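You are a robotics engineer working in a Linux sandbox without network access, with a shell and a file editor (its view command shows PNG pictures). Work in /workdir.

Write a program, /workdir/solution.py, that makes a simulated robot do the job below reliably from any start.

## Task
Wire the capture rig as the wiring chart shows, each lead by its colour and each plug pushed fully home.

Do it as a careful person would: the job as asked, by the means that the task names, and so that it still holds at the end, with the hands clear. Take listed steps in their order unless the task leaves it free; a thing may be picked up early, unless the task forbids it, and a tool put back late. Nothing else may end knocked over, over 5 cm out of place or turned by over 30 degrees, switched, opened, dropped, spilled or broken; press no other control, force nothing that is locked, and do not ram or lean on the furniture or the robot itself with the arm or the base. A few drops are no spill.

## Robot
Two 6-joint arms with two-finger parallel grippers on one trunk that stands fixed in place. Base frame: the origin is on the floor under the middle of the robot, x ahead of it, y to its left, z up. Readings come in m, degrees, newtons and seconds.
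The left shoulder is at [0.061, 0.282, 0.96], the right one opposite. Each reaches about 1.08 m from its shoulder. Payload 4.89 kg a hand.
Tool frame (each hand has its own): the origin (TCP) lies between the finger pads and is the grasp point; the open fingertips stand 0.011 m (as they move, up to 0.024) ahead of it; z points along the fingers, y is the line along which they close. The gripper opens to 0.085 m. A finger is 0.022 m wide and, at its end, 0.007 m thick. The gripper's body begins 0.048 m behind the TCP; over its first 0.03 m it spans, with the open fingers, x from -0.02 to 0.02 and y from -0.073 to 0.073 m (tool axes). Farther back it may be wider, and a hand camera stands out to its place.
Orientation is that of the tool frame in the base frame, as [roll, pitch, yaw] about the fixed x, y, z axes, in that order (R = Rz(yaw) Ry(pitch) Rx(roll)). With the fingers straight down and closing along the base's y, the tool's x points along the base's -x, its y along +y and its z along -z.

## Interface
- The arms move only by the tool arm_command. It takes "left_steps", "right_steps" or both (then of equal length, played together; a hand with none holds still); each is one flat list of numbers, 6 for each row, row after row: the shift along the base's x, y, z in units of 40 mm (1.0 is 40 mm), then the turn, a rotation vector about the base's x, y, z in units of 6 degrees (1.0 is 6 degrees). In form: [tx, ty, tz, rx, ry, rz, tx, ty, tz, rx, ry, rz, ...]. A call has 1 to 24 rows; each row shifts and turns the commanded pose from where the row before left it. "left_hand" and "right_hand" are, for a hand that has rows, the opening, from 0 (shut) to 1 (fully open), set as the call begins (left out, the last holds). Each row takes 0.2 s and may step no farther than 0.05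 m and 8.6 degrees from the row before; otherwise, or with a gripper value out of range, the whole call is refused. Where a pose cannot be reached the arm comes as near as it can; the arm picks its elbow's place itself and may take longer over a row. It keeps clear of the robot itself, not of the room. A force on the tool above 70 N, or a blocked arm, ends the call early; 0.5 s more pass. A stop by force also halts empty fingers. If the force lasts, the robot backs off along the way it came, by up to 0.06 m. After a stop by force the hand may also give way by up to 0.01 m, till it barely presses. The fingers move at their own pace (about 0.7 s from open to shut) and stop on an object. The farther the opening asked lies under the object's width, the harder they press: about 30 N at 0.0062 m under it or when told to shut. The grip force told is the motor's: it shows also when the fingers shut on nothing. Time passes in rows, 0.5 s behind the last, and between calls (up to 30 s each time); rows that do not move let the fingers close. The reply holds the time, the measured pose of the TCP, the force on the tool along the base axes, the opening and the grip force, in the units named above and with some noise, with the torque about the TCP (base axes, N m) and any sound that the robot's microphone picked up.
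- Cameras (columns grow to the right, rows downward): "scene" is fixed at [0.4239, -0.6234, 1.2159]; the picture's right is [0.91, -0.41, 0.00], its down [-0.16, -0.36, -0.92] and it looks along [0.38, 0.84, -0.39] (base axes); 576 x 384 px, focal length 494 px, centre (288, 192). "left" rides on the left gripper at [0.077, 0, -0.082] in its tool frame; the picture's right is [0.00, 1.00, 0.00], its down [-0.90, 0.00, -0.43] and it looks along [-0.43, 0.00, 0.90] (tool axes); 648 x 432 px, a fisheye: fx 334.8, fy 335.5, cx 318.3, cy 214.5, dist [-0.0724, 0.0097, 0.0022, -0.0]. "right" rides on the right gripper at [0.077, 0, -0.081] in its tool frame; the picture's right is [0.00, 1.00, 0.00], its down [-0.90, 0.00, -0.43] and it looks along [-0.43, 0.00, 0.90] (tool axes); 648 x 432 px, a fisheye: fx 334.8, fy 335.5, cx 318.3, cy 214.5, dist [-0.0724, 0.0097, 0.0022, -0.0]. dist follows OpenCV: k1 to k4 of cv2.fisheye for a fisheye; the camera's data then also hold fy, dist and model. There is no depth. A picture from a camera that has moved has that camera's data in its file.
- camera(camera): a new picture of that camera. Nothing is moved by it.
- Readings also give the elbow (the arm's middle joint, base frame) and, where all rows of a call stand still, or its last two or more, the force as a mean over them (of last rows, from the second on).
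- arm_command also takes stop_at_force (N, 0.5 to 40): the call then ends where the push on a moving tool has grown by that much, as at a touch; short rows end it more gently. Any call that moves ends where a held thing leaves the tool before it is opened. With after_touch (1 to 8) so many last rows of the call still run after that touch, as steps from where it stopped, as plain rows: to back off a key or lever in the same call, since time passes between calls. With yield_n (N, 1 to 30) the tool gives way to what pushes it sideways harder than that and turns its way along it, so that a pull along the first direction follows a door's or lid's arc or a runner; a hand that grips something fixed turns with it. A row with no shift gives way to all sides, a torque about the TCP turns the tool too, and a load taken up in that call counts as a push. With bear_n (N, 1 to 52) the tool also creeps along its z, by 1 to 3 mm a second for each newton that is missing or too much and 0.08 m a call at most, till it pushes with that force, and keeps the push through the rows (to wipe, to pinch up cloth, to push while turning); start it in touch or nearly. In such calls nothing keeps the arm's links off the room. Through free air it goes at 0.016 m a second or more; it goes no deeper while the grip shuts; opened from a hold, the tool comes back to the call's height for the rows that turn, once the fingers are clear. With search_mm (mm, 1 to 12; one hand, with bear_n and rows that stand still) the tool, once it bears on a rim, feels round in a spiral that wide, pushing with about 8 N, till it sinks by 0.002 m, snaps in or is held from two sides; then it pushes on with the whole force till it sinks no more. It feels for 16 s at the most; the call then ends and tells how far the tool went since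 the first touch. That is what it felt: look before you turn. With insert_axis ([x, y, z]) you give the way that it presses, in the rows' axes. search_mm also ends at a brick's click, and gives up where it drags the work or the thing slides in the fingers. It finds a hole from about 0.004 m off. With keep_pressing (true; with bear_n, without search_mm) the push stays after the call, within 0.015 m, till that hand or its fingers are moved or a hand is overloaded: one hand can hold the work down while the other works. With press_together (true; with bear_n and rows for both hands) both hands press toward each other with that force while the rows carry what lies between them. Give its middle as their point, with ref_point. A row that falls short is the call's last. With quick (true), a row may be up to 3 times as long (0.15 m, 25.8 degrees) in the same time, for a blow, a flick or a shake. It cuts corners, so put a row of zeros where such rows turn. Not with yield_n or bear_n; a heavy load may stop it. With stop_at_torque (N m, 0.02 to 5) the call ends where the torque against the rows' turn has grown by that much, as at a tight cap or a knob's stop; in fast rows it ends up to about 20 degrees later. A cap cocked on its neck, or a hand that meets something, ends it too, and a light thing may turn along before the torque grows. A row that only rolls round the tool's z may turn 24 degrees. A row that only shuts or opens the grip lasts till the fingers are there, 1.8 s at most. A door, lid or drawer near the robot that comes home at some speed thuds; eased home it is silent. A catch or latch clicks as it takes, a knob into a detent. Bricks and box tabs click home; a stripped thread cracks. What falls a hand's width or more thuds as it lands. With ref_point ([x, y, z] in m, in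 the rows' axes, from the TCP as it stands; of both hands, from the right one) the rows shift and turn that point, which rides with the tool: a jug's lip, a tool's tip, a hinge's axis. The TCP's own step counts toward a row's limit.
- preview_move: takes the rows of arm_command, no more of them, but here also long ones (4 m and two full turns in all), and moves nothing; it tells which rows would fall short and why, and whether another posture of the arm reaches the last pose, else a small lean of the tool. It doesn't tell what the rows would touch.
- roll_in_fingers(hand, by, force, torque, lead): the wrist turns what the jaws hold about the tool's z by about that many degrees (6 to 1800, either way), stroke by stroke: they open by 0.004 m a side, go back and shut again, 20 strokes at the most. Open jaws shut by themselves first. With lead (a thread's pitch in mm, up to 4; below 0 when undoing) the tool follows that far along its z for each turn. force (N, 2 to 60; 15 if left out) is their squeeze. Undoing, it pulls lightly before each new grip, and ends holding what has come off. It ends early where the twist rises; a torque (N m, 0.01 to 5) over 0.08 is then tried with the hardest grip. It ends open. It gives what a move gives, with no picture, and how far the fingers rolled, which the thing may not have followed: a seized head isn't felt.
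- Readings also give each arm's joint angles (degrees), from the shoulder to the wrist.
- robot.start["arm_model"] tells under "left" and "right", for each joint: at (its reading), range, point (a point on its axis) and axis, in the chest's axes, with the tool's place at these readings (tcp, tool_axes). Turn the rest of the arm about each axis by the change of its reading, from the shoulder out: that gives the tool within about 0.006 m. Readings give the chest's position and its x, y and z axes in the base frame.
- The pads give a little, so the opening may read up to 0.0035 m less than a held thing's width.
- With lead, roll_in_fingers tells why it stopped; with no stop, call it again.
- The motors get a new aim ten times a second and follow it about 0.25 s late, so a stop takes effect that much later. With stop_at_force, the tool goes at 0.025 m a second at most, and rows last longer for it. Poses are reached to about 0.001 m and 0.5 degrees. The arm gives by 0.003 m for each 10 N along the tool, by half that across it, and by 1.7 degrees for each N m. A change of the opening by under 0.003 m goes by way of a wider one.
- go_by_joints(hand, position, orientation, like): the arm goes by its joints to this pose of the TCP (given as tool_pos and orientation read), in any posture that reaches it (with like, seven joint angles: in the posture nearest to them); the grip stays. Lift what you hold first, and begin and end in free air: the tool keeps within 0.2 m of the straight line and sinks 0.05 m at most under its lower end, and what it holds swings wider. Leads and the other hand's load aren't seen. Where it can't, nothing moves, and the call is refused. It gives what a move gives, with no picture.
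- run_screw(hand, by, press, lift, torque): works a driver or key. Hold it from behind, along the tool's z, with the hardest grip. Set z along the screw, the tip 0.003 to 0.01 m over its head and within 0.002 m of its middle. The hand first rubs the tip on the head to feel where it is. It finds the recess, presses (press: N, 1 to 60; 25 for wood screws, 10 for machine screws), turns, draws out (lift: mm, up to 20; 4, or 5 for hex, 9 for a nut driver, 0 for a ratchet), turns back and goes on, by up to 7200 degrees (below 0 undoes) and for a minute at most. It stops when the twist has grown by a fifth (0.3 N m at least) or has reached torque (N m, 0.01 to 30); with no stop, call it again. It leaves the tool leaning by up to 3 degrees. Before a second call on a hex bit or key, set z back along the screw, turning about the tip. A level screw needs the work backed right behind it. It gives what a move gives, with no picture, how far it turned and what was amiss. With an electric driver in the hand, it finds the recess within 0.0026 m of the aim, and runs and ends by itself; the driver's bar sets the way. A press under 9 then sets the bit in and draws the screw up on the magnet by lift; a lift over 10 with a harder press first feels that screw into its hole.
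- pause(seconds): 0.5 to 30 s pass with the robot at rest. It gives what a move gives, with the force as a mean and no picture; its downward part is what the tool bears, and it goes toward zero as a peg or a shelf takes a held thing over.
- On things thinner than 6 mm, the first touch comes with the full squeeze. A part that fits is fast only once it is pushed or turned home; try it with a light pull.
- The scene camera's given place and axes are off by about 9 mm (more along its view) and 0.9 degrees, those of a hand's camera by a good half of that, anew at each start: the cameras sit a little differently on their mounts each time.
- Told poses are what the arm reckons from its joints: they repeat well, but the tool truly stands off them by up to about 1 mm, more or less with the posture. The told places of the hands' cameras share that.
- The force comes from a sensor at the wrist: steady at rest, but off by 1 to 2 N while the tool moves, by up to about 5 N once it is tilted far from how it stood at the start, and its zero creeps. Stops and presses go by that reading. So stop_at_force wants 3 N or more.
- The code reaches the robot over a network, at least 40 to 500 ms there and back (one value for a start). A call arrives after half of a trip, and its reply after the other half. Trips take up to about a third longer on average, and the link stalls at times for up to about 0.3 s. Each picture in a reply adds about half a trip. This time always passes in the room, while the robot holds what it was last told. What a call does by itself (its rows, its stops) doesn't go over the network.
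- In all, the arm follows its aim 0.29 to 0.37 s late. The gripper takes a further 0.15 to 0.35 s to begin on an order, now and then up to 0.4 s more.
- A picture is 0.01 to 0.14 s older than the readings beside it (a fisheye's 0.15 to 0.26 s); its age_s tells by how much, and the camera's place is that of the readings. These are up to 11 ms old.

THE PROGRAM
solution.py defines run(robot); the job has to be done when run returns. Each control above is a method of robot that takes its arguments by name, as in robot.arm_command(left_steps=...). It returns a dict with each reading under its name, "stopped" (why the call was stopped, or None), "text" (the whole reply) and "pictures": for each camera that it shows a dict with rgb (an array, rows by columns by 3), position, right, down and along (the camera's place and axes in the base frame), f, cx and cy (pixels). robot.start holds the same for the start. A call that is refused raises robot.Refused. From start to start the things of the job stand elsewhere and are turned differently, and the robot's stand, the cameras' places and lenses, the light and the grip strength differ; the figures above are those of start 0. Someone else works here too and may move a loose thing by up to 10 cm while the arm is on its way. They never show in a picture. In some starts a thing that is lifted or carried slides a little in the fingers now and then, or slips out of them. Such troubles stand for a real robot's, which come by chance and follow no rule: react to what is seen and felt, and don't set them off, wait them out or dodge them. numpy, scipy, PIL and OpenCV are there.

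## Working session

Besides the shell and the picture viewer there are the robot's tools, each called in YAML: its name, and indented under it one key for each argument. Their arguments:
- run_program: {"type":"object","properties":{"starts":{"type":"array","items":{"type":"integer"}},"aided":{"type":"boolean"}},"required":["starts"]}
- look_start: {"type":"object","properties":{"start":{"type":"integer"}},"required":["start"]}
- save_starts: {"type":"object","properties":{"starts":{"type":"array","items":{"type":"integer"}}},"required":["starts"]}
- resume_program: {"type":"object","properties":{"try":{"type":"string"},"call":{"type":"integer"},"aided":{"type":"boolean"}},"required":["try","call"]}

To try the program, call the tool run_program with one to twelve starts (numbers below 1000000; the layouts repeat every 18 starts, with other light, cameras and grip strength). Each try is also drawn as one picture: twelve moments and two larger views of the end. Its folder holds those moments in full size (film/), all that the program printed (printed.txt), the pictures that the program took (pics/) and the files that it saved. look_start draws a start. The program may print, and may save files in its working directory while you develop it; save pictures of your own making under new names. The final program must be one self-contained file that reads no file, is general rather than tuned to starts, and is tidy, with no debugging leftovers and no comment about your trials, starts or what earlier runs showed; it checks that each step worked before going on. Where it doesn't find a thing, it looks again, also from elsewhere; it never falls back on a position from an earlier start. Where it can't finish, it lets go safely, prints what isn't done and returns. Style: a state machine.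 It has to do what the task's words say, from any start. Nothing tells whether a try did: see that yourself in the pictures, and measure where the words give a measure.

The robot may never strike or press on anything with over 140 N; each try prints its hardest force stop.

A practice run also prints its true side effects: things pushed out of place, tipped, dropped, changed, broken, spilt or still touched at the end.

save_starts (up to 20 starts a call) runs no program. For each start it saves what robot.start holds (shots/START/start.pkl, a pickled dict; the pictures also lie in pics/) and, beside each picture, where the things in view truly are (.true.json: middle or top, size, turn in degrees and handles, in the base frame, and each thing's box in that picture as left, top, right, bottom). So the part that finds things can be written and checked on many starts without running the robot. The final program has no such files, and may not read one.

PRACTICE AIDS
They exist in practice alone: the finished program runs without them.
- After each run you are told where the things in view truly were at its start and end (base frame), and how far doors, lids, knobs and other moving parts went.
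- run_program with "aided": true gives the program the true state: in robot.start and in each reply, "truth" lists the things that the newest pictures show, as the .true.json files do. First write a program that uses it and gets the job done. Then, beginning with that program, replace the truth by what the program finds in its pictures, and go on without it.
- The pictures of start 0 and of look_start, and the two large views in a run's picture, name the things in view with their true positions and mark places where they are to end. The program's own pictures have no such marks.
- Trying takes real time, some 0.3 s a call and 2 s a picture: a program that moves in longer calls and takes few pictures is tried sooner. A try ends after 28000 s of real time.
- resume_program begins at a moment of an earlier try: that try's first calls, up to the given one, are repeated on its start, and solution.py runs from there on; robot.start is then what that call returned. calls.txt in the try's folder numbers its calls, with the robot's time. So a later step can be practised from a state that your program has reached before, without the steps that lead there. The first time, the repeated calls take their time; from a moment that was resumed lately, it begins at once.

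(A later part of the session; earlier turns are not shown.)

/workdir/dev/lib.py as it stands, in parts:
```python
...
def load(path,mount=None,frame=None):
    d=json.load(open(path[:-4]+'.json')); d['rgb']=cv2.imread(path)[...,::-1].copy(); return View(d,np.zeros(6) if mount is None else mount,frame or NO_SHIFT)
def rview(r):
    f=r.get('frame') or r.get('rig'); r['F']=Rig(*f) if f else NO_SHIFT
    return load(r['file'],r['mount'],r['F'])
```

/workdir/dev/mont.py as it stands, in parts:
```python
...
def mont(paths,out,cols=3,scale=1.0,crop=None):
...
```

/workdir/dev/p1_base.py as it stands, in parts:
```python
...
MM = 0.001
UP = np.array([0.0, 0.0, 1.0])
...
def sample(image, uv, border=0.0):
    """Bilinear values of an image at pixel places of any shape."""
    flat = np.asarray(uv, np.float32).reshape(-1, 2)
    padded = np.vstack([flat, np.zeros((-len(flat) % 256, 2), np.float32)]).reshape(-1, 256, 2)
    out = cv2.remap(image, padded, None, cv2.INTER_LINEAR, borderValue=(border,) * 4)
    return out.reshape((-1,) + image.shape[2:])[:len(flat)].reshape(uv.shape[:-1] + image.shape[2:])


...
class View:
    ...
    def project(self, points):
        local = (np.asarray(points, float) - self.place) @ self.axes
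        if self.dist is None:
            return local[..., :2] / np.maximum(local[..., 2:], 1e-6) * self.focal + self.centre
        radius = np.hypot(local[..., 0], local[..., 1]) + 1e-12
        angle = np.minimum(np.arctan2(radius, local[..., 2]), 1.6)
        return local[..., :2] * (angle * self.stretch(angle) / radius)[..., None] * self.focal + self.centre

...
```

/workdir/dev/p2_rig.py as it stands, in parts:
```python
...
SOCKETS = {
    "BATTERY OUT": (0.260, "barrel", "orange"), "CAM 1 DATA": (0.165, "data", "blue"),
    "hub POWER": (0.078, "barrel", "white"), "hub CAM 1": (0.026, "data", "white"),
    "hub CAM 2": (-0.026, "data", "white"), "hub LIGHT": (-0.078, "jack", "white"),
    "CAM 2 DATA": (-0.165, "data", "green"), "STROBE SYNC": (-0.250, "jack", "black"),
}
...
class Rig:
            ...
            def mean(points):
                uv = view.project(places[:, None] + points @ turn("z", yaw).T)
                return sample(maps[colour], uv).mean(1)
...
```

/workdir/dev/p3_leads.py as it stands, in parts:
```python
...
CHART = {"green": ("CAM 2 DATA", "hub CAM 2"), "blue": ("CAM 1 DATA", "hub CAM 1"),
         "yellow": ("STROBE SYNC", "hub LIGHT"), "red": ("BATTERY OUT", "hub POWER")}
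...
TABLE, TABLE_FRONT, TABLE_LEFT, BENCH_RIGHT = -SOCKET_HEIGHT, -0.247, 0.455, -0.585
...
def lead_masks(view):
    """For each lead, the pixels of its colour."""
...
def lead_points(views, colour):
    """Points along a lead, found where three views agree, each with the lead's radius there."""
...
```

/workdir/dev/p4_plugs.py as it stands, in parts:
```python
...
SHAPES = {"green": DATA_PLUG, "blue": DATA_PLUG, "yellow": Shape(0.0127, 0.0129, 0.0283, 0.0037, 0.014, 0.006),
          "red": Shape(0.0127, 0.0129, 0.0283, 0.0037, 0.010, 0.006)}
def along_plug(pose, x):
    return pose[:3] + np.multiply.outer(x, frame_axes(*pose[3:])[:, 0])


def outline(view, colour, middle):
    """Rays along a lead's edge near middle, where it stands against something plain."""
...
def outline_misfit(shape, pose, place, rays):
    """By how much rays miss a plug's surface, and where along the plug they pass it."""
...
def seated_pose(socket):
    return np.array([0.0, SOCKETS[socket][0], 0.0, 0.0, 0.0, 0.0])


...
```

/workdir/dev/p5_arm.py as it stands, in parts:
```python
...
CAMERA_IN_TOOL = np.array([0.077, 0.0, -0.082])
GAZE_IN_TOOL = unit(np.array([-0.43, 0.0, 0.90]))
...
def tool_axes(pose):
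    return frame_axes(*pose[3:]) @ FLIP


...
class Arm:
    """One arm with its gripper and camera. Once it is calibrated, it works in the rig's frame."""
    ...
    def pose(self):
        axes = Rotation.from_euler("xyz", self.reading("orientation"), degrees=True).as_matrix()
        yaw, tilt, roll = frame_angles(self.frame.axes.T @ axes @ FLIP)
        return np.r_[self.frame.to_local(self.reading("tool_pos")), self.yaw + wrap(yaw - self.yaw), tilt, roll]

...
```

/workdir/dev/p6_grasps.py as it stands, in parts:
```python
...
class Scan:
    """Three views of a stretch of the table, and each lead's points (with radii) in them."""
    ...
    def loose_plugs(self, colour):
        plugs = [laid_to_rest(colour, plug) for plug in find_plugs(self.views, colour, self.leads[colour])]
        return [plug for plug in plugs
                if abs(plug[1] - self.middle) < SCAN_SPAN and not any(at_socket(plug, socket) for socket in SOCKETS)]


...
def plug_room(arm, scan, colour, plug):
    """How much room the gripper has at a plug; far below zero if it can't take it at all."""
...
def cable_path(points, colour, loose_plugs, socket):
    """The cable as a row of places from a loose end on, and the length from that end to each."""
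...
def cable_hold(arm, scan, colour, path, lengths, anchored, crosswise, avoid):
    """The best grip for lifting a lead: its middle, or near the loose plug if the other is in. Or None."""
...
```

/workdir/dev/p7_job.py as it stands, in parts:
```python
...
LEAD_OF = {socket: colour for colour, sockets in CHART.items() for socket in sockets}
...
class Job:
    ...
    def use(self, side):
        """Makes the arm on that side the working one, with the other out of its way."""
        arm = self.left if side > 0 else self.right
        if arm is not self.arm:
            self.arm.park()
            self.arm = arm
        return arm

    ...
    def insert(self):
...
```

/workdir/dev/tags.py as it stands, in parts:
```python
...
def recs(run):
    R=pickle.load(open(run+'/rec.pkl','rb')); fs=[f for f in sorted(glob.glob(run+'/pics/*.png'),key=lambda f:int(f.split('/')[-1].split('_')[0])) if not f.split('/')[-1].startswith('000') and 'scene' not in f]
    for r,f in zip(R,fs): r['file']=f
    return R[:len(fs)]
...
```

```bash
cd /workdir/dev; cat lib.py ms.py sl.sh t12.py tags.py mont.py mkresume.py; ls /workdir/runs; nproc; free -g
```

```text
import glob,json,os,pickle,time,sys
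_d=os.path.dirname(os.path.abspath(__file__))
for _f in sorted(glob.glob(_d+'/p[0-9]_*.py')): exec(compile(open(_f).read(),_f,'exec'))
np.set_printoptions(precision=4,suppress=True,linewidth=200)
from tags import recs
def load(path,mount=None,frame=None):
    d=json.load(open(path[:-4]+'.json')); d['rgb']=cv2.imread(path)[...,::-1].copy(); return View(d,np.zeros(6) if mount is None else mount,frame or NO_SHIFT)
def rview(r):
    f=r.get('frame') or r.get('rig'); r['F']=Rig(*f) if f else NO_SHIFT
    return load(r['file'],r['mount'],r['F'])
import sys; sys.path.insert(0,'dev')
from tags import recs
from mont import mont
R=recs(sys.argv[1]); col=sys.argv[2]; a,b=(int(x) for x in sys.argv[3:5]) if len(sys.argv)>3 else (0,16)
S=[r for r in R if r['tag'].startswith('scan')][2::3]
f=[r['file'] for r in S if col=='all' or r['tag'].split()[1]==col]; print(len(f)); mont(f[a:b],'v/a.png',4,0.58)
#!/bin/bash
# condensed log: sl.sh run [grep pattern]
grep -vE "^      \{|recover|cable_shift \[|standing_out -?0.00[01]" $1/log.txt | sed -e 's/array//g' -e 's/np.float64//g' -e 's/stopped in row//' -e 's/the force on the tool changed by as much as was asked.*| heard/FORCE/' -e 's/  */ /g' | grep -E "${2:-.}" | cut -c1-${3:-230}
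import sys; sys.path.insert(0,'dev')
from lib import *
for run in sys.argv[1:]:
    for r in recs(run):
        if r['tag'].startswith(('end','check','scan')) and r['truth']:
            v=rview(r); o=[]
            for s,c in LEAD_OF.items():
                if abs(SOCKETS[s][0]-v.place[1])>0.13: continue
                T=[r['F'].to_local(t['centre']) for t in r['truth'] if t['name']==c+' plug']; T=[t for t in T if abs(t[1]-SOCKETS[s][0])<0.01 and abs(t[2])<0.006]
                g=standing_out(v,c,s)
                if T or g is not None: o.append(f"{s}:{None if g is None else round(g*1e3,1)}/{round(T[0][0]*1e3,1) if T else None}")
            if o: print(r['file'][-14:],*o)
import pickle,glob,sys,numpy as np,json
def recs(run):
    R=pickle.load(open(run+'/rec.pkl','rb')); fs=[f for f in sorted(glob.glob(run+'/pics/*.png'),key=lambda f:int(f.split('/')[-1].split('_')[0])) if not f.split('/')[-1].startswith('000') and 'scene' not in f]
    for r,f in zip(R,fs): r['file']=f
    return R[:len(fs)]
if __name__=='__main__':
    print(' '.join(r['file'] for r in recs(sys.argv[1]) if any(r['tag'].startswith(t) for t in sys.argv[2:])))
import sys,cv2,numpy as np,os
def mont(paths,out,cols=3,scale=1.0,crop=None):
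    ims=[]
    for p in paths:
        im=cv2.imread(p)
        if crop: im=im[crop[1]:crop[3],crop[0]:crop[2]]
        im=cv2.resize(im,None,fx=scale,fy=scale,interpolation=cv2.INTER_CUBIC if scale>1 else cv2.INTER_AREA)
        cv2.putText(im,os.path.basename(p)[:-4],(5,18),0,0.55,(0,0,255),2); ims.append(im)
    h=max(i.shape[0] for i in ims); w=max(i.shape[1] for i in ims)
    ims=[cv2.copyMakeBorder(i,0,h-i.shape[0],0,w-i.shape[1],0) for i in ims]
    while len(ims)%cols: ims.append(np.zeros_like(ims[0]))
    cv2.imwrite(out,np.vstack([np.hstack(ims[i:i+cols]) for i in range(0,len(ims),cols)]))
if __name__=='__main__':
    a=sys.argv[1:]; crop=None
    if a[0].startswith('c='): crop=[int(x) for x in a[0][2:].split(',')]; a=a[1:]
    mont(a[3:],a[0],int(a[1]),float(a[2]),crop)
"""mkresume.py run call [extra.py]: builds solution.py that goes on from the first dumped state at that call."""
import sys,pickle,zlib,base64,subprocess,os
S=[(pickle.loads(b),b) for b in pickle.load(open(sys.argv[1]+'/states.pkl','rb'))]
d,b=[s for s in S if s[0]['call']==int(sys.argv[2])][0]; print('resume at',d['call'],d['state'],d['job']['colour'])
open('/workdir/dev/resume.py','w').write(f'''
_BLOB = {base64.b64encode(zlib.compress(b))!r}
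def run(robot):
    job, state = restore(robot, _BLOB)
    while state is not State.DONE:
        state = getattr(job, state.name.lower())()
''')
subprocess.run(['/workdir/dev/build.sh','debug.py','resume.py']+sys.argv[3:])
002_start0
003_start0
004_start1
004_start10
004_start12
004_start13
004_start15
004_start16
004_start2
004_start3
005_start0
005_start3
005_start9
006_start0
006_start9
007_start2
008_start3
009_start0
010_start0
011_start19
011_start22
011_start26
012_start31
012_start38
012_start40
012_start41
012_start42
012_start46
012_start47
012_start48
012_start50
012_start51
012_start52
012_start53
2
               total        used        free      shared  buff/cache   available
Mem:               3           0           3           0           0           3
Swap:              0           0           0
```

```bash
cd /workdir; ./dev/sl.sh runs/012_start31 "SETBACK|plan_cable|plan_plug|standing_out|insert|choose" 210 | head -120
```

```text
[34-34 t=47 cpu=0.0] choose right -> FIND ('blue', -0.47)
[40-40 t=56 cpu=0.1] plan_cable right -> TAKE_CABLE (([ -0.1661, -0.3453, -0.0282, -27.2351, 0. , 0. ]), 0.216, 0.224, -114, ([0.012 , 0.0264]), -0.47)
[52-52 t=95 cpu=0.0] choose right -> FIND ('yellow', -0.3)
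[58-58 t=104 cpu=0.1] plan_cable right -> TAKE_CABLE (([ -0.1038, -0.2822, -0.0282, -22.0288, 0. , 0. ]), 0.217, 0.223, -107, ([0.0059, 0.0195]), -0.3)
[70-70 t=142 cpu=0.0] choose right -> FIND ('green', -0.09)
[77-77 t=154 cpu=0.1] plan_cable left -> TAKE_CABLE (([-0.176 , 0.2674, -0.0282, 38.0095, 0. , 0. ]), 0.219, 0.221, 94, ([ 0.0004, -0.0054]), -0.09)
[89-89 t=193 cpu=0.0] choose left -> FIND ('red', 0.3)
[95-95 t=202 cpu=0.1] plan_cable left -> TAKE_CABLE (([-0.1283, 0.1661, -0.0244, 63.4039, 0. , 0. ]), 0.109, 0.3, -90, ([ 0., -0.]), 0.3)
[107-107 t=243 cpu=0.0] choose left -> FIND ('blue', 0.09)
[114-114 t=254 cpu=0.1] plan_cable right -> TAKE_CABLE (([-0.2993, -0.5001, -0.035 , 73.2059, 0. , 0. ]), 0.219, 0.221, 70, ([0.0079, 0.0222]), 0.09)
[126-126 t=297 cpu=0.0] choose right -> FIND ('green', None)
[132-132 t=306 cpu=0.0] plan_plug right -> TAKE_PLUG ('CAM 2 DATA', ([-0.0588, -0.1403, -0.043 , -5.3734, 0. , -6.7097]))
[138-142 t=334 cpu=0.0] insert right -> CHECK snap
[144-144 t=335 cpu=0.0] choose right -> FIND ('green', None)
[150-150 t=342 cpu=0.0] plan_plug right -> TAKE_PLUG ('hub CAM 2', ([-0.0668, -0.042 , -0.043 , 17.0849, 0. , -1.2606]))
[156-160 t=370 cpu=0.0] insert right -> CHECK snap
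 standing_out 0.0
[162-162 t=371 cpu=0.0] choose right -> FIND ('blue', None)
[169-169 t=384 cpu=0.0] plan_plug left -> TAKE_PLUG ('CAM 1 DATA', ([-0.0536, 0.1215, -0.043 , 5.3173, 0. , 0.3984]))
[175-179 t=414 cpu=0.0] insert left -> CHECK snap
[181-181 t=415 cpu=0.0] choose left -> FIND ('blue', None)
[187-187 t=423 cpu=0.0] plan_plug left -> TAKE_PLUG ('hub CAM 1', ([ -0.0717, 0.0167, -0.043 , -21.4562, 0. , -1.2235]))
[193-197 t=451 cpu=0.0] insert left -> CHECK snap
[199-199 t=452 cpu=0.0] choose left -> FIND ('yellow', None)
[206-206 t=464 cpu=0.0] plan_plug right -> TAKE_PLUG ('hub LIGHT', ([-0.0648, -0.2174, -0.044 , 10.4152, 0. , 0.1482]))
[213-217 t=497 cpu=0.0] insert right -> CHECK snap
[219-219 t=499 cpu=0.0] choose right -> FIND ('yellow', None)
[225-225 t=507 cpu=0.0] plan_plug right -> TAKE_PLUG ('STROBE SYNC', ([ -0.0751, -0.3249, -0.044 , -52.7882, 0. , -6.3386]))
[231-235 t=537 cpu=0.0] insert right -> CHECK snap
[237-237 t=538 cpu=0.0] choose right -> FIND ('red', None)
 SETBACK red no plug lies ready to be taken; laying it anew
[244-244 t=549 cpu=0.0] plan_plug left -> PLAN_CABLE ('STROBE SYNC', ([ -0.074 , -0.3251, -0.044 , -53.5256, -0.0006, -5.8348]))
[244-244 t=549 cpu=0.1] plan_cable left -> TAKE_CABLE (([-0.2095, 0.1829, 0.025 , 87.1482, 0. , 0. ]), 0.218, 0.222, -9, ([ 0.0684, -0.0105]), 0.3)
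[255-255 t=587 cpu=0.0] choose left -> FIND ('red', None)
 SETBACK red no plug lies ready to be taken; laying it anew
[261-261 t=595 cpu=0.0] plan_plug left -> PLAN_CABLE ('STROBE SYNC', ([ -0.074 , -0.3251, -0.044 , -53.5256, -0.0006, -5.8348]))
[261-261 t=595 cpu=0.1] plan_cable left -> TAKE_CABLE (([-0.3121, 0.3131, 0.0026, 5.6479, 0. , 0. ]), 0.216, 0.224, 4, ([0.0697, 0.0049]), 0.3)
[272-272 t=629 cpu=0.0] choose left -> FIND ('red', None)
 SETBACK red no plug lies ready to be taken; laying it anew
[278-278 t=637 cpu=0.0] plan_plug left -> PLAN_CABLE ('STROBE SYNC', ([ -0.074 , -0.3251, -0.044 , -53.5256, -0.0006, -5.8348]))
[278-278 t=637 cpu=0.1] plan_cable left -> TAKE_CABLE (([-0.2926, 0.2997, 0.0154, 5.0339, 0. , 0. ]), 0.174, 0.266, 3, ([0.0699, 0.0031]), 0.3)
[289-289 t=672 cpu=0.0] choose left -> FIND ('red', None)
[295-295 t=680 cpu=0.0] plan_plug left -> TAKE_PLUG ('BATTERY OUT', ([-0.0441, 0.3037, -0.044 , 2.3753, 0. , 1.3625]))
[300-304 t=706 cpu=0.0] insert left -> CHECK snap
 standing_out None
 standing_out None
 standing_out None
 SETBACK red no plug is fully home in BATTERY OUT
[310-310 t=713 cpu=0.0] choose left -> FIND ('red', None)
 SETBACK red no plug lies ready to be taken; laying it anew
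[316-316 t=721 cpu=0.0] plan_plug left -> PLAN_CABLE ('BATTERY OUT', ([-0.0435, 0.304 , -0.044 , 2.8661, 0.1064, 1.1285]))
[316-316 t=721 cpu=0.0] plan_cable left -> TAKE_CABLE (([ -0.2508, 0.2661, 0.0161, -17.9807, 0. , 0. ]), 0.174, 0.266, -12, ([ 0.0669, -0.0144]), 0.3)
[327-327 t=756 cpu=0.0] choose left -> FIND ('red', None)
[333-333 t=763 cpu=0.0] plan_plug left -> TAKE_PLUG ('BATTERY OUT', ([-0.0356, 0.3275, -0.044 , 5.5281, 0. , 0.5787]))
[338-342 t=792 cpu=0.0] insert left -> CHECK snap
 standing_out None
 standing_out None
 standing_out None
 SETBACK red no plug is fully home in BATTERY OUT
[348-348 t=798 cpu=0.0] choose left -> FIND ('red', None)
 SETBACK red no plug lies ready to be taken; laying it anew
[354-354 t=806 cpu=0.0] plan_plug left -> PLAN_CABLE ('BATTERY OUT', ([-0.0345, 0.3277, -0.044 , 6.091 , 0.0325, 0.488 ]))
[354-354 t=806 cpu=0.1] plan_cable left -> TAKE_CABLE (([-0.2501, 0.2719, 0.0086, -2.5155, 0. , 0. ]), 0.217, 0.223, -4, ([ 0.0697, -0.0049]), 0.3)
[365-365 t=840 cpu=0.0] choose left -> FIND ('red', None)
[371-371 t=847 cpu=0.0] plan_plug left -> TAKE_PLUG ('hub POWER', ([-0.1085, 0.2984, -0.044 , 2.4533, 0. , 32.3812]))
[378-384 t=893 cpu=0.0] insert left -> CHECK 
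 standing_out None
 standing_out None
[390-390 t=900 cpu=0.0] choose left -> FIND ('red', None)
 SETBACK red no plug lies ready to be taken; laying it anew
[402-402 t=916 cpu=0.0] plan_plug left -> PLAN_CABLE ('hub POWER', ([-0.107 , 0.2993, -0.044 , 4.3324, 0.2021, 31.6728]))
 SETBACK red no place to take its cable
[402-402 t=916 cpu=0.0] plan_cable left -> RECOVER None
[402-402 t=916 cpu=0.0] choose left -> FIND ('red', None)
 SETBACK red no plug lies ready to be taken; laying it anew
[408-408 t=925 cpu=0.0] plan_plug left -> PLAN_CABLE ('hub POWER', ([-0.107 , 0.2993, -0.044 , 4.3324, 0.2021, 31.6728]))
[408-408 t=925 cpu=0.0] plan_cable left -> TAKE_CABLE (([-0.1074, 0.0806, 0.028 , 1.268 , 0. , 0. ]), 0.036, 0.036, 0, ([0.07, 0. ]), 0.29000000000000004)
[418-418 t=953 cpu=0.0] choose left -> FIND ('red', None)
 SETBACK red no plug lies ready to be taken; laying it anew
[424-424 t=960 cpu=0.0] plan_plug left -> PLAN_CABLE ('hub POWER', ([-0.107 , 0.2993, -0.044 , 4.3324, 0.2021, 31.6728]))
[424-424 t=960 cpu=0.0] plan_cable left -> TAKE_CABLE (([-0.1224, 0.3324, -0.0282, 15.7188, 0. , 0. ]), 0.093, 0.093, 0, ([0.07, 0. ]), 0.29000000000000004)
[435-435 t=990 cpu=0.0] choose left -> FIND ('red', None)
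[441-441 t=997 cpu=0.0] plan_plug left -> TAKE_PLUG ('BATTERY OUT', ([-0.1082, 0.3327, -0.044 , 57.0311, 0. , 4.465 ]))
[449-453 t=1028 cpu=0.0] insert left -> CHECK snap
[455-455 t=1030 cpu=0.0] choose left -> INSPECT ('red', None)
 standing_out 0.0
 standing_out None
 standing_out None
 standing_out None
 SETBACK red no plug is fully home in hub POWER
 standing_out 0.0
 standing_out 0.0
 standing_out 0.0
 standing_out 0.0
[476-476 t=1058 cpu=0.0] choose right -> INSPECT ('yellow', None)
 standing_out 0.0
 standing_out 0.0
[491-491 t=1079 cpu=0.0] choose left -> INSPECT ('red', None)
```

```bash
cd /workdir; python3 - <<'E'
import sys; sys.path.insert(0,'dev')
from tags import recs
from mont import mont
R=recs('runs/012_start31')
S=[r for r in R if r['tag'].startswith('scan red')]
print(len(S))
mont([r['file'] for r in S[:9]],'v/a.png',3,0.9)
E
```

```text
42
```

View /workdir/v/a.png

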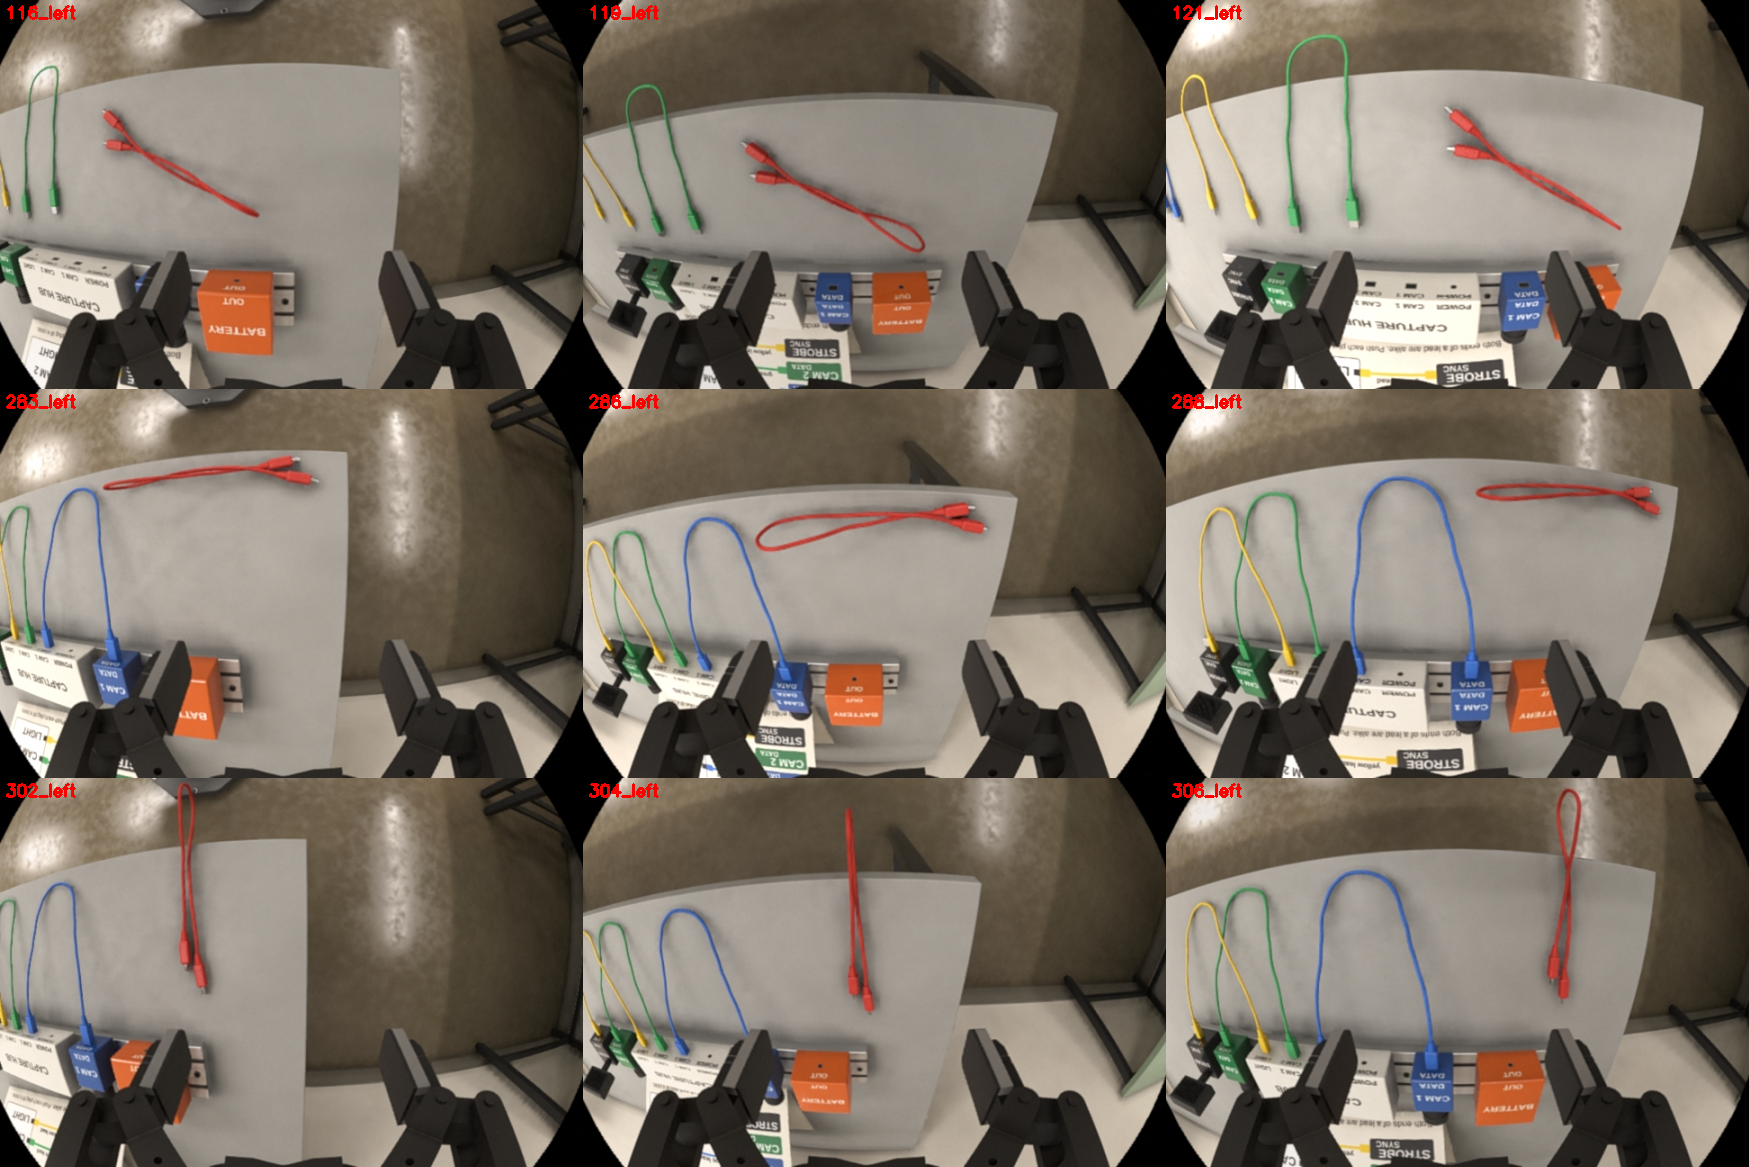

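```bash
cd /workdir; grep -h SETBACK runs/01*/log.txt | sed 's/SETBACK [a-z]*//' | sort | uniq -c | sort -rn; cat > dev/t13.py <<'E'
import sys; sys.path.insert(0,'dev')
from lib import *
def measure(view, colour, socket):
    shape, seat = SHAPES[colour], seated_pose(socket)
    rays = outline(view, colour, along_plug(seat, -shape.rear / 2 - 0.005))
    pixel = np.linalg.norm(seat[:3] - view.place) / view.focal[0]
    gaps, scores = np.arange(-4, 34) * 0.5 * MM, []
    for gap in gaps:
        fits = [outline_misfit(shape, seat + [-gap, aside, 0, 0, 0, 0], view.place, rays) for aside in (-0.7 * MM, 0, 0.7 * MM)]
        scores.append(max(np.exp(-(miss / (0.8 * MM)) ** 2)[where > -shape.rear - 0.018 + gap].sum() for miss, where in fits))
    best = int(np.argmax(scores)); gap=gaps[best]
    probes=np.array([[-x,y,0] for x in (0.018,0.022,0.026) for y in (-0.3*shape.width,0,0.3*shape.width)]+[[-x,0,0] for x in (0.030,0.034,0.038)])
    fill=sample(lead_masks(view)[colour].astype(np.float32),view.project(seat[:3]+[-gap,0,0]+probes)).mean()
    s=np.array(scores)*pixel/shape.rear
    far=np.abs(gaps-gap)>0.003
    return gap*1e3, s[best], fill, s[far].max()/max(s[best],1e-6)
out=[]
for run in sys.argv[1:]:
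    R=recs(run)
    for i,r in enumerate(R):
        if r['tag'].startswith('check'):
            v=rview(r)
            aim=r['pose'][:3]+tool_axes(r['pose'])@(CAMERA_IN_TOOL+0.21*GAZE_IN_TOOL)
            for s,c in LEAD_OF.items():
                d=abs(SOCKETS[s][0]-aim[1])
                if d<0.01 or (d<0.06 and i%3==0): out.append((run[-12:],r['file'][-14:],s,d<0.01,round(r['pose'][3]))+measure(v,c,s))
pickle.dump(out,open('v/t13.pkl','wb'))
E
time python3 dev/t13.py runs/012_start{31,40,41,47,48,52} runs/011_start22
python3 - <<'E'
import pickle,numpy as np
o=pickle.load(open('/workdir/v/t13.pkl','rb'))
for s in sorted({x[2] for x in o}):
    a=np.array([x[5:] for x in o if x[2]==s and x[3]])
    print(s,len(a),'gap',np.round(np.percentile(a[:,0],[0,50,100]),1),'score',np.round(np.percentile(a[:,1],[0,50,100]),2),'fill',np.round(np.percentile(a[:,2],[0,50]),2),'rival',np.round(np.percentile(a[:,3],[50,100]),2))
print('low'); 
for x in o:
    if (x[3] and x[6]<1.05) or (not x[3] and 0.15<x[6]<1.05): print(x[:5],np.round(x[5:],2))
E
```

```text
     30    no plug lies ready to be taken; laying it anew
     11    no place to take its cable
      3    no plug is fully home in BATTERY OUT
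      2    no plug is fully home in hub POWER
      1    its plug would not go into STROBE SYNC
BATTERY OUT 24 gap [-2.  -0.5  0. ] score [0.   1.14 1.67] fill [0. 1.] rival [0.71 0.87]
CAM 1 DATA 17 gap [-0.5  0.   0.5] score [1.48 1.63 1.83] fill [1. 1.] rival [0.78 0.86]
CAM 2 DATA 17 gap [-1.  -0.5  0. ] score [1.49 1.69 1.86] fill [1. 1.] rival [0.74 0.82]
STROBE SYNC 17 gap [-1.  -0.5  0.5] score [1.07 1.5  1.67] fill [1. 1.] rival [0.8  0.91]
hub CAM 1 17 gap [-0.5 -0.5  0. ] score [2.64 2.86 2.96] fill [1. 1.] rival [0.75 0.78]
hub CAM 2 17 gap [-1.   0.   0.5] score [2.62 2.9  2.99] fill [1. 1.] rival [0.69 0.72]
hub LIGHT 17 gap [-1.  -0.5  0. ] score [2.16 2.59 2.82] fill [1. 1.] rival [0.72 0.76]
hub POWER 21 gap [-2.  -0.5  2.5] score [0.   2.01 2.67] fill [0. 1.] rival [0.7  0.93]
low
('/012_start31', 's/354_left.png', 'BATTERY OUT', np.True_, 0) [0.   1.   1.   0.68]
('/012_start31', 's/356_left.png', 'BATTERY OUT', np.True_, -25) [-0.5   0.9   1.    0.71]
('/012_start31', 's/358_left.png', 'BATTERY OUT', np.True_, 25) [-0.5   1.    1.    0.62]
('/012_start31', 's/394_left.png', 'BATTERY OUT', np.True_, 0) [0.   0.97 1.   0.7 ]
('/012_start31', 's/396_left.png', 'BATTERY OUT', np.True_, -25) [-0.5   0.99  1.    0.63]
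('/012_start31', 's/398_left.png', 'BATTERY OUT', np.True_, 25) [-1.    0.95  1.    0.7 ]
('/012_start31', 's/439_left.png', 'hub POWER', np.True_, 0) [2.5  0.99 1.   0.93]
('/012_start31', 's/441_left.png', 'hub POWER', np.True_, -25) [-2.    0.65  0.96  0.85]
('/012_start31', 's/516_left.png', 'hub POWER', np.True_, 0) [-2.  0.  0.  0.]
('/012_start31', 's/518_left.png', 'hub POWER', np.True_, -25) [-2.  0.  0.  0.]
('/012_start31', 's/520_left.png', 'hub POWER', np.True_, 25) [-2.  0.  0.  0.]
('/012_start40', 's/567_left.png', 'hub POWER', np.True_, 0) [-2.  0.  0.  0.]
('/012_start40', 's/569_left.png', 'hub POWER', np.True_, -25) [-2.  0.  0.  0.]
('/012_start40', 's/571_left.png', 'hub POWER', np.True_, 25) [-2.  0.  0.  0.]
('/012_start40', 's/631_left.png', 'BATTERY OUT', np.True_, 0) [-2.  0.  0.  0.]
('/012_start40', 's/634_left.png', 'BATTERY OUT', np.True_, -25) [-2.  0.  0.  0.]
('/012_start40', 's/636_left.png', 'BATTERY OUT', np.True_, 25) [-2.  0.  0.  0.]
real	0m35.567s
user	0m35.279s
sys	0m0.292s
```

```bash
cd /workdir; grep -n -A22 "365-365" runs/012_start31/log.txt | cut -c1-260 | sed 's/the force on the tool changed by as much as was asked//'; python3 - <<'E'
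import sys; sys.path.insert(0,'dev')
from tags import recs
from mont import mont
R=recs('runs/012_start31')
S=[r['file'] for r in R if 412<=int(r['file'].split('/')[-1].split('_')[0])<=452]
print(S)
mont(S[:9],'v/a.png',3,0.9)
E
```

```text
247:[365-365 t=840 cpu=0.0] choose left -> FIND ('red', None)
248-    scan 0.305 rec 100
249-      {'green': 69, 'blue': 500, 'yellow': 126, 'red': 273}
250-[365-371 t=847 cpu=1.6] find left -> PLAN_PLUG ([array([-0.039 ,  0.3055, -0.044 ,  1.3093,  0.    ,  0.468 ]), array([-0.1085,  0.2984, -0.044 ,  2.4533,  0.    , 32.3812])], [])
251-    plug_room (0.0283, array([-0.039 ,  0.3055, -0.044 ,  1.3093,  0.    ,  0.468 ]))
252-    plug_room (0.0058, array([-0.1085,  0.2984, -0.044 ,  2.4533,  0.    , 32.3812]))
253-[371-371 t=847 cpu=0.0] plan_plug left -> TAKE_PLUG ('hub POWER', array([-0.1085,  0.2984, -0.044 ,  2.4533,  0.    , 32.3812]))
254-[371-375 t=858 cpu=0.1] take_plug left -> CARRY (array([-0.107 ,  0.2993, -0.044 ,  4.3324,  0.2021, 31.6728]), 0.0125, PlugInHand(tip=array([-0.0262, -0.    ,  0.0257]), tilt=np.float64(10.097916787942207)))
255-[375-378 t=875 cpu=0.0] carry left -> INSERT 
256-    call 379 stop: stopped in row 9 (left hand): ; the commanded pose now li | heard  [-0.0276  0.0781  0.0209  0.0843  9.8     0.1   ] gap 0.0125 F [-0.6, -0.3, -0.1]
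257-    call 380 stop: stopped in row 3 (left hand): it sank and bears again, or is held from two sides; the commanded pose is now th | heard  [-0.02    0.0771  0.025   1.5843  0.9     1.4   ] gap 0.0125 F [-0.5, 0.4, -0.1]
258-    call 381 stop: stopped in row 5 (left hand): ; the commanded pose now li | heard  [-0.0196  0.077   0.0251  1.6843  0.4     1.4   ] gap 0.0125 F [-1.8, 0.4, 1.9]
259-    call 382 stop: stopped in row 10 (left hand): ; the commanded pose now l | heard  [-0.0141  0.0769  0.0248  1.5843  0.4     1.7   ] gap 0.0125 F [-5.2, 0.6, 2.1]
260-[378-384 t=893 cpu=0.0] insert left -> CHECK 
261-    standing_out None
262-    standing_out None
263-    standing_out 0.0015
264-[384-390 t=900 cpu=0.8] check left -> CHOOSE hub POWER
265-[390-390 t=900 cpu=0.0] choose left -> FIND ('red', None)
266-    scan 0.302 rec 107
267-      {'green': 62, 'blue': 462, 'yellow': 127, 'red': 421}
268-    scan 0.08 rec 110
269-      {'green': 476, 'blue': 591, 'yellow': 383, 'red': 130}
['runs/012_start31/pics/418_left.png', 'runs/012_start31/pics/421_left.png', 'runs/012_start31/pics/423_left.png', 'runs/012_start31/pics/425_left.png', 'runs/012_start31/pics/439_left.png', 'runs/012_start31/pics/441_left.png', 'runs/012_start31/pics/443_left.png', 'runs/012_start31/pics/445_left.png', 'runs/012_start31/pics/447_left.png', 'runs/012_start31/pics/449_left.png', 'runs/012_start31/pics/451_left.png']
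```

View /workdir/v/a.png

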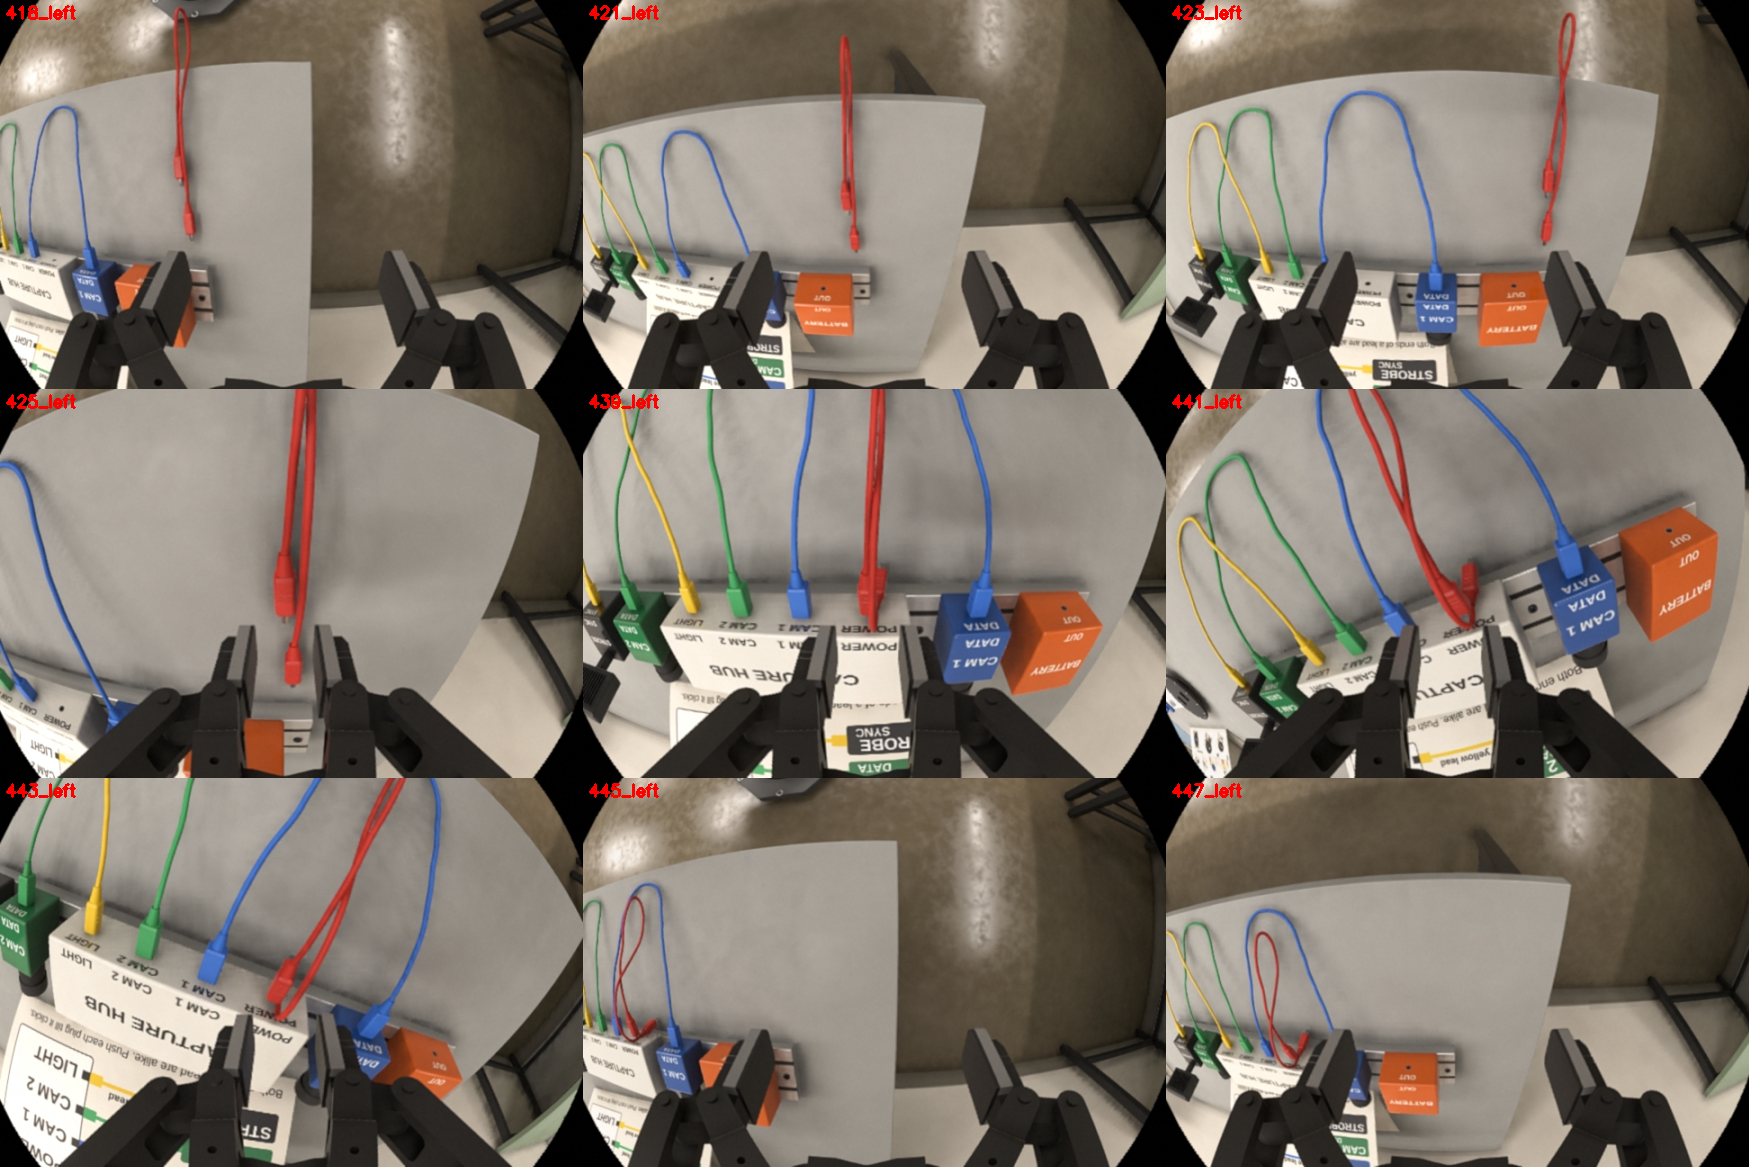

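```bash
cd /workdir; cat > dev/sc.py <<'E'
"""sc.py run:colour:index ... draws scans: top view and side view with traced path and hold"""
import sys; sys.path.insert(0,'dev')
from lib import *
import matplotlib; matplotlib.use('Agg'); import matplotlib.pyplot as plt
_START=pickle.load(open(sorted(glob.glob('/workdir/shots/*/start.pkl'))[0],'rb'))
def scans(run,colour):
    S=[r for r in recs(run) if r['tag'].startswith('scan')]
    return [S[i:i+3] for i in range(0,len(S)-2,3) if colour=='all' or S[i]['tag'].split()[1]==colour]
def build(rs):
    views=[rview(r) for r in rs]
    sc=Scan(float(rs[0]['tag'].split()[2]),views,{c:lead_points(views,c) for c in CHART})
    arm=Arm(None,rs[0]['hand'],_START); arm.frame=rs[0]['F']
    return sc,arm
if __name__=='__main__':
    n=len(sys.argv)-1; fig,ax=plt.subplots(n,3,figsize=(15,3.6*n),squeeze=False,gridspec_kw=dict(width_ratios=[1.3,1.3,1.2]))
    for k,a in enumerate(sys.argv[1:]):
        run,colour,i,*anchor=a.split(':'); rs=scans('runs/'+run,colour)[int(i)]; sc,arm=build(rs); anchor=anchor[0].replace('_',' ') if anchor else None
        plugs=sc.loose_plugs(colour); path,lengths=cable_path(sc.leads[colour][:,:3],colour,plugs,anchor)
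        for c,p in sc.leads.items(): ax[k,0].scatter(-p[:,1],p[:,0],s=2,c=c if c!='yellow' else 'gold')
        ax[k,0].plot(-path[:,1],path[:,0],'k-',lw=.7)
        p=sc.leads[colour]; m=np.median(p[:,1]); ax[k,0].set_xlim(-m-.25,-m+.25); ax[k,0].set_ylim(-.36,.03); ax[k,0].axhline(TABLE_FRONT); ax[k,0].set_aspect(1)
        d=np.linalg.svd(p[:,:2]-p[:,:2].mean(0))[2][0]
        ax[k,1].scatter(p[:,:2]@d,p[:,2],s=2,c='r'); ax[k,1].plot(path[:,:2]@d,path[:,2],'k-',lw=.7); ax[k,1].set_aspect(1)
        mid=path[np.argmin(abs(lengths-.22))]; ax[k,1].plot(mid[:2]@d,mid[2],'bo'); ax[k,0].plot(-mid[1],mid[0],'bo')
        for q in plugs:
            e=along_plug(q,np.array([0,-.04])); ax[k,0].plot(-e[:,1],e[:,0],'c-',lw=3)
        ax[k,2].imshow(sc.views[1].rgb); ax[k,2].axis('off'); ax[k,0].set_title(f'{a} len {lengths[0]:.2f}..{lengths[-1]:.2f}')
        print(a,lengths[[0,-1]],[(q.round(3),round(plug_room(arm,sc,colour,q),4)) for q in plugs])
    plt.tight_layout(); plt.savefig('v/a.png',dpi=85)
E
python3 dev/sc.py 012_start31:red:0 012_start40:red:0 011_start22:red:0 012_start40:yellow:0
```

```text
Traceback (most recent call last):
  File "/workdir/dev/sc.py", line 4, in <module>
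    import matplotlib; matplotlib.use('Agg'); import matplotlib.pyplot as plt
    ^^^^^^^^^^^^^^^^^
ModuleNotFoundError: No module named 'matplotlib'
```

```bash
cd /workdir; cat > dev/sc.py <<'E'
"""sc.py run:colour:index[:anchor] ... draws scans: top view and side view with traced path"""
import sys; sys.path.insert(0,'dev')
from lib import *
_START=pickle.load(open(sorted(glob.glob('/workdir/shots/*/start.pkl'))[0],'rb'))
BGR={'red':(0,0,230),'green':(0,170,0),'blue':(230,60,0),'yellow':(0,190,220)}
def scans(run,colour):
    S=[r for r in recs(run) if r['tag'].startswith('scan')]
    return [S[i:i+3] for i in range(0,len(S)-2,3) if colour=='all' or S[i]['tag'].split()[1]==colour]
def build(rs):
    views=[rview(r) for r in rs]
    sc=Scan(float(rs[0]['tag'].split()[2]),views,{c:lead_points(views,c) for c in CHART})
    arm=Arm(None,rs[0]['hand'],_START); arm.frame=rs[0]['F']
    return sc,arm
def panel(sc,colour,path,lengths,plugs,title,marks=()):
    H=330; S=860; p=sc.leads[colour]; m=np.median(p[:,1])
    top=np.full((H,430,3),255,np.uint8); side=np.full((H,430,3),245,np.uint8)
    T=lambda q:np.round(np.c_[215-(np.atleast_2d(q)[:,1]-m)*S,20-np.atleast_2d(q)[:,0]*S]).astype(np.int32)
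    d=np.linalg.svd(p[:,:2]-p[:,:2].mean(0))[2][0]; c0=(p[:,:2]@d).mean()
    D=lambda q:np.round(np.c_[215+(np.atleast_2d(q)[:,:2]@d-c0)*1400,200-(np.atleast_2d(q)[:,2]-TABLE)*1400]).astype(np.int32)
    cv2.polylines(top,[T(np.array([[0,-1,0],[0,TABLE_LEFT,0],[TABLE_FRONT,TABLE_LEFT,0],[TABLE_FRONT,-1,0]]))],0,(150,150,150)); cv2.line(side,(0,200),(430,200),(150,150,150))
    for c,q in sc.leads.items():
        for u in T(q): cv2.circle(top,tuple(map(int,u)),1,BGR[c],-1)
    for u in D(p): cv2.circle(side,tuple(map(int,u)),1,BGR[colour],-1)
    mid=path[np.argmin(abs(lengths-.22))]
    for im,f in ((top,T),(side,D)):
        cv2.polylines(im,[f(path)],0,(0,0,0),1); cv2.circle(im,tuple(map(int,f(mid)[0])),5,(200,0,200),2)
        for q in plugs: cv2.polylines(im,[f(along_plug(q,np.array([0,-.04])))],0,(200,200,0),3)
        for q in marks: cv2.drawMarker(im,tuple(map(int,f(q)[0])),(0,0,0),cv2.MARKER_TILTED_CROSS,12,2)
    cv2.putText(side,f'{title} {lengths[0]:.2f}..{lengths[-1]:.2f}',(5,16),0,.5,(0,0,0),1)
    return np.hstack([top,side,cv2.resize(sc.views[1].rgb[::-1,::-1,::-1],(495,H),interpolation=cv2.INTER_AREA)])
if __name__=='__main__':
    rows=[]
    for a in sys.argv[1:]:
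        run,colour,i,*anchor=a.split(':'); rs=scans('runs/'+run,colour)[int(i)]; sc,arm=build(rs); anchor=anchor[0].replace('_',' ') if anchor else None
        plugs=sc.loose_plugs(colour); path,lengths=cable_path(sc.leads[colour][:,:3],colour,plugs,anchor)
        hold=cable_hold(arm,sc,colour,path,lengths,anchor,False,[])
        rows.append(panel(sc,colour,path,lengths,plugs,a,[hold.pose[:3]-0.014*UP] if hold else []))
        print(a,lengths[[0,-1]],[(q.round(3),round(plug_room(arm,sc,colour,q),4)) for q in plugs], hold and (hold.pose,round(hold.short,3),round(hold.long,3),round(hold.lay_yaw),hold.offset))
    cv2.imwrite('v/a.png',np.vstack(rows))
E
python3 dev/sc.py 012_start31:red:0 012_start40:red:0 011_start22:red:0 012_start40:yellow:0
```

```text
012_start31:red:0 [0.0835 0.3565] [(array([  -0.198,    0.076,   -0.044, -130.079,    0.   ,   -2.957]), -0.0003), (array([  -0.157,    0.079,   -0.044, -102.436,    0.   ,   -3.593]), -0.007)] (array([-0.1283,  0.1661, -0.0244, 63.4039,  0.    ,  0.    ]), np.float64(0.109), 0.3, -90, array([ 0., -0.,  0.]))
012_start40:red:0 [0.     0.4689] [(array([ -0.209,   0.092,  -0.044, -60.796,   0.   ,  -0.771]), 0.0067), (array([ -0.176,   0.143,  -0.044, -44.573,   0.   ,  -0.471]), 0.0147)] (array([ -0.3053,   0.2842,  -0.0637, -49.8185,   0.    ,   0.    ]), np.float64(0.162), np.float64(0.278), 5, array([0.0694, 0.0066, 0.    ]))
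011_start22:red:0 [0.     0.4669] [(array([ -0.208,   0.092,  -0.044, -60.721,   0.   ,  -1.93 ]), 0.0067), (array([ -0.186,   0.148,  -0.044, -45.508,   0.   ,  -0.988]), 0.0092)] (array([ -0.3151,   0.2858,  -0.0775, -46.6886,   0.    ,   0.    ]), np.float64(0.161), np.float64(0.279), 6, array([0.0693, 0.0071, 0.    ]))
012_start40:yellow:0 [0.0971 0.3429] [(array([ -0.107,  -0.263,  -0.044, 107.186,   0.   ,   8.081]), 0.011), (array([ -0.07 ,  -0.312,  -0.044, -58.67 ,   0.   ,   4.31 ]), -0.008)] (array([ -0.0723,  -0.3174,  -0.0282, -74.284 ,   0.    ,   0.    ]), np.float64(0.054), 0.3, 90, array([0., 0., 0.]))
```

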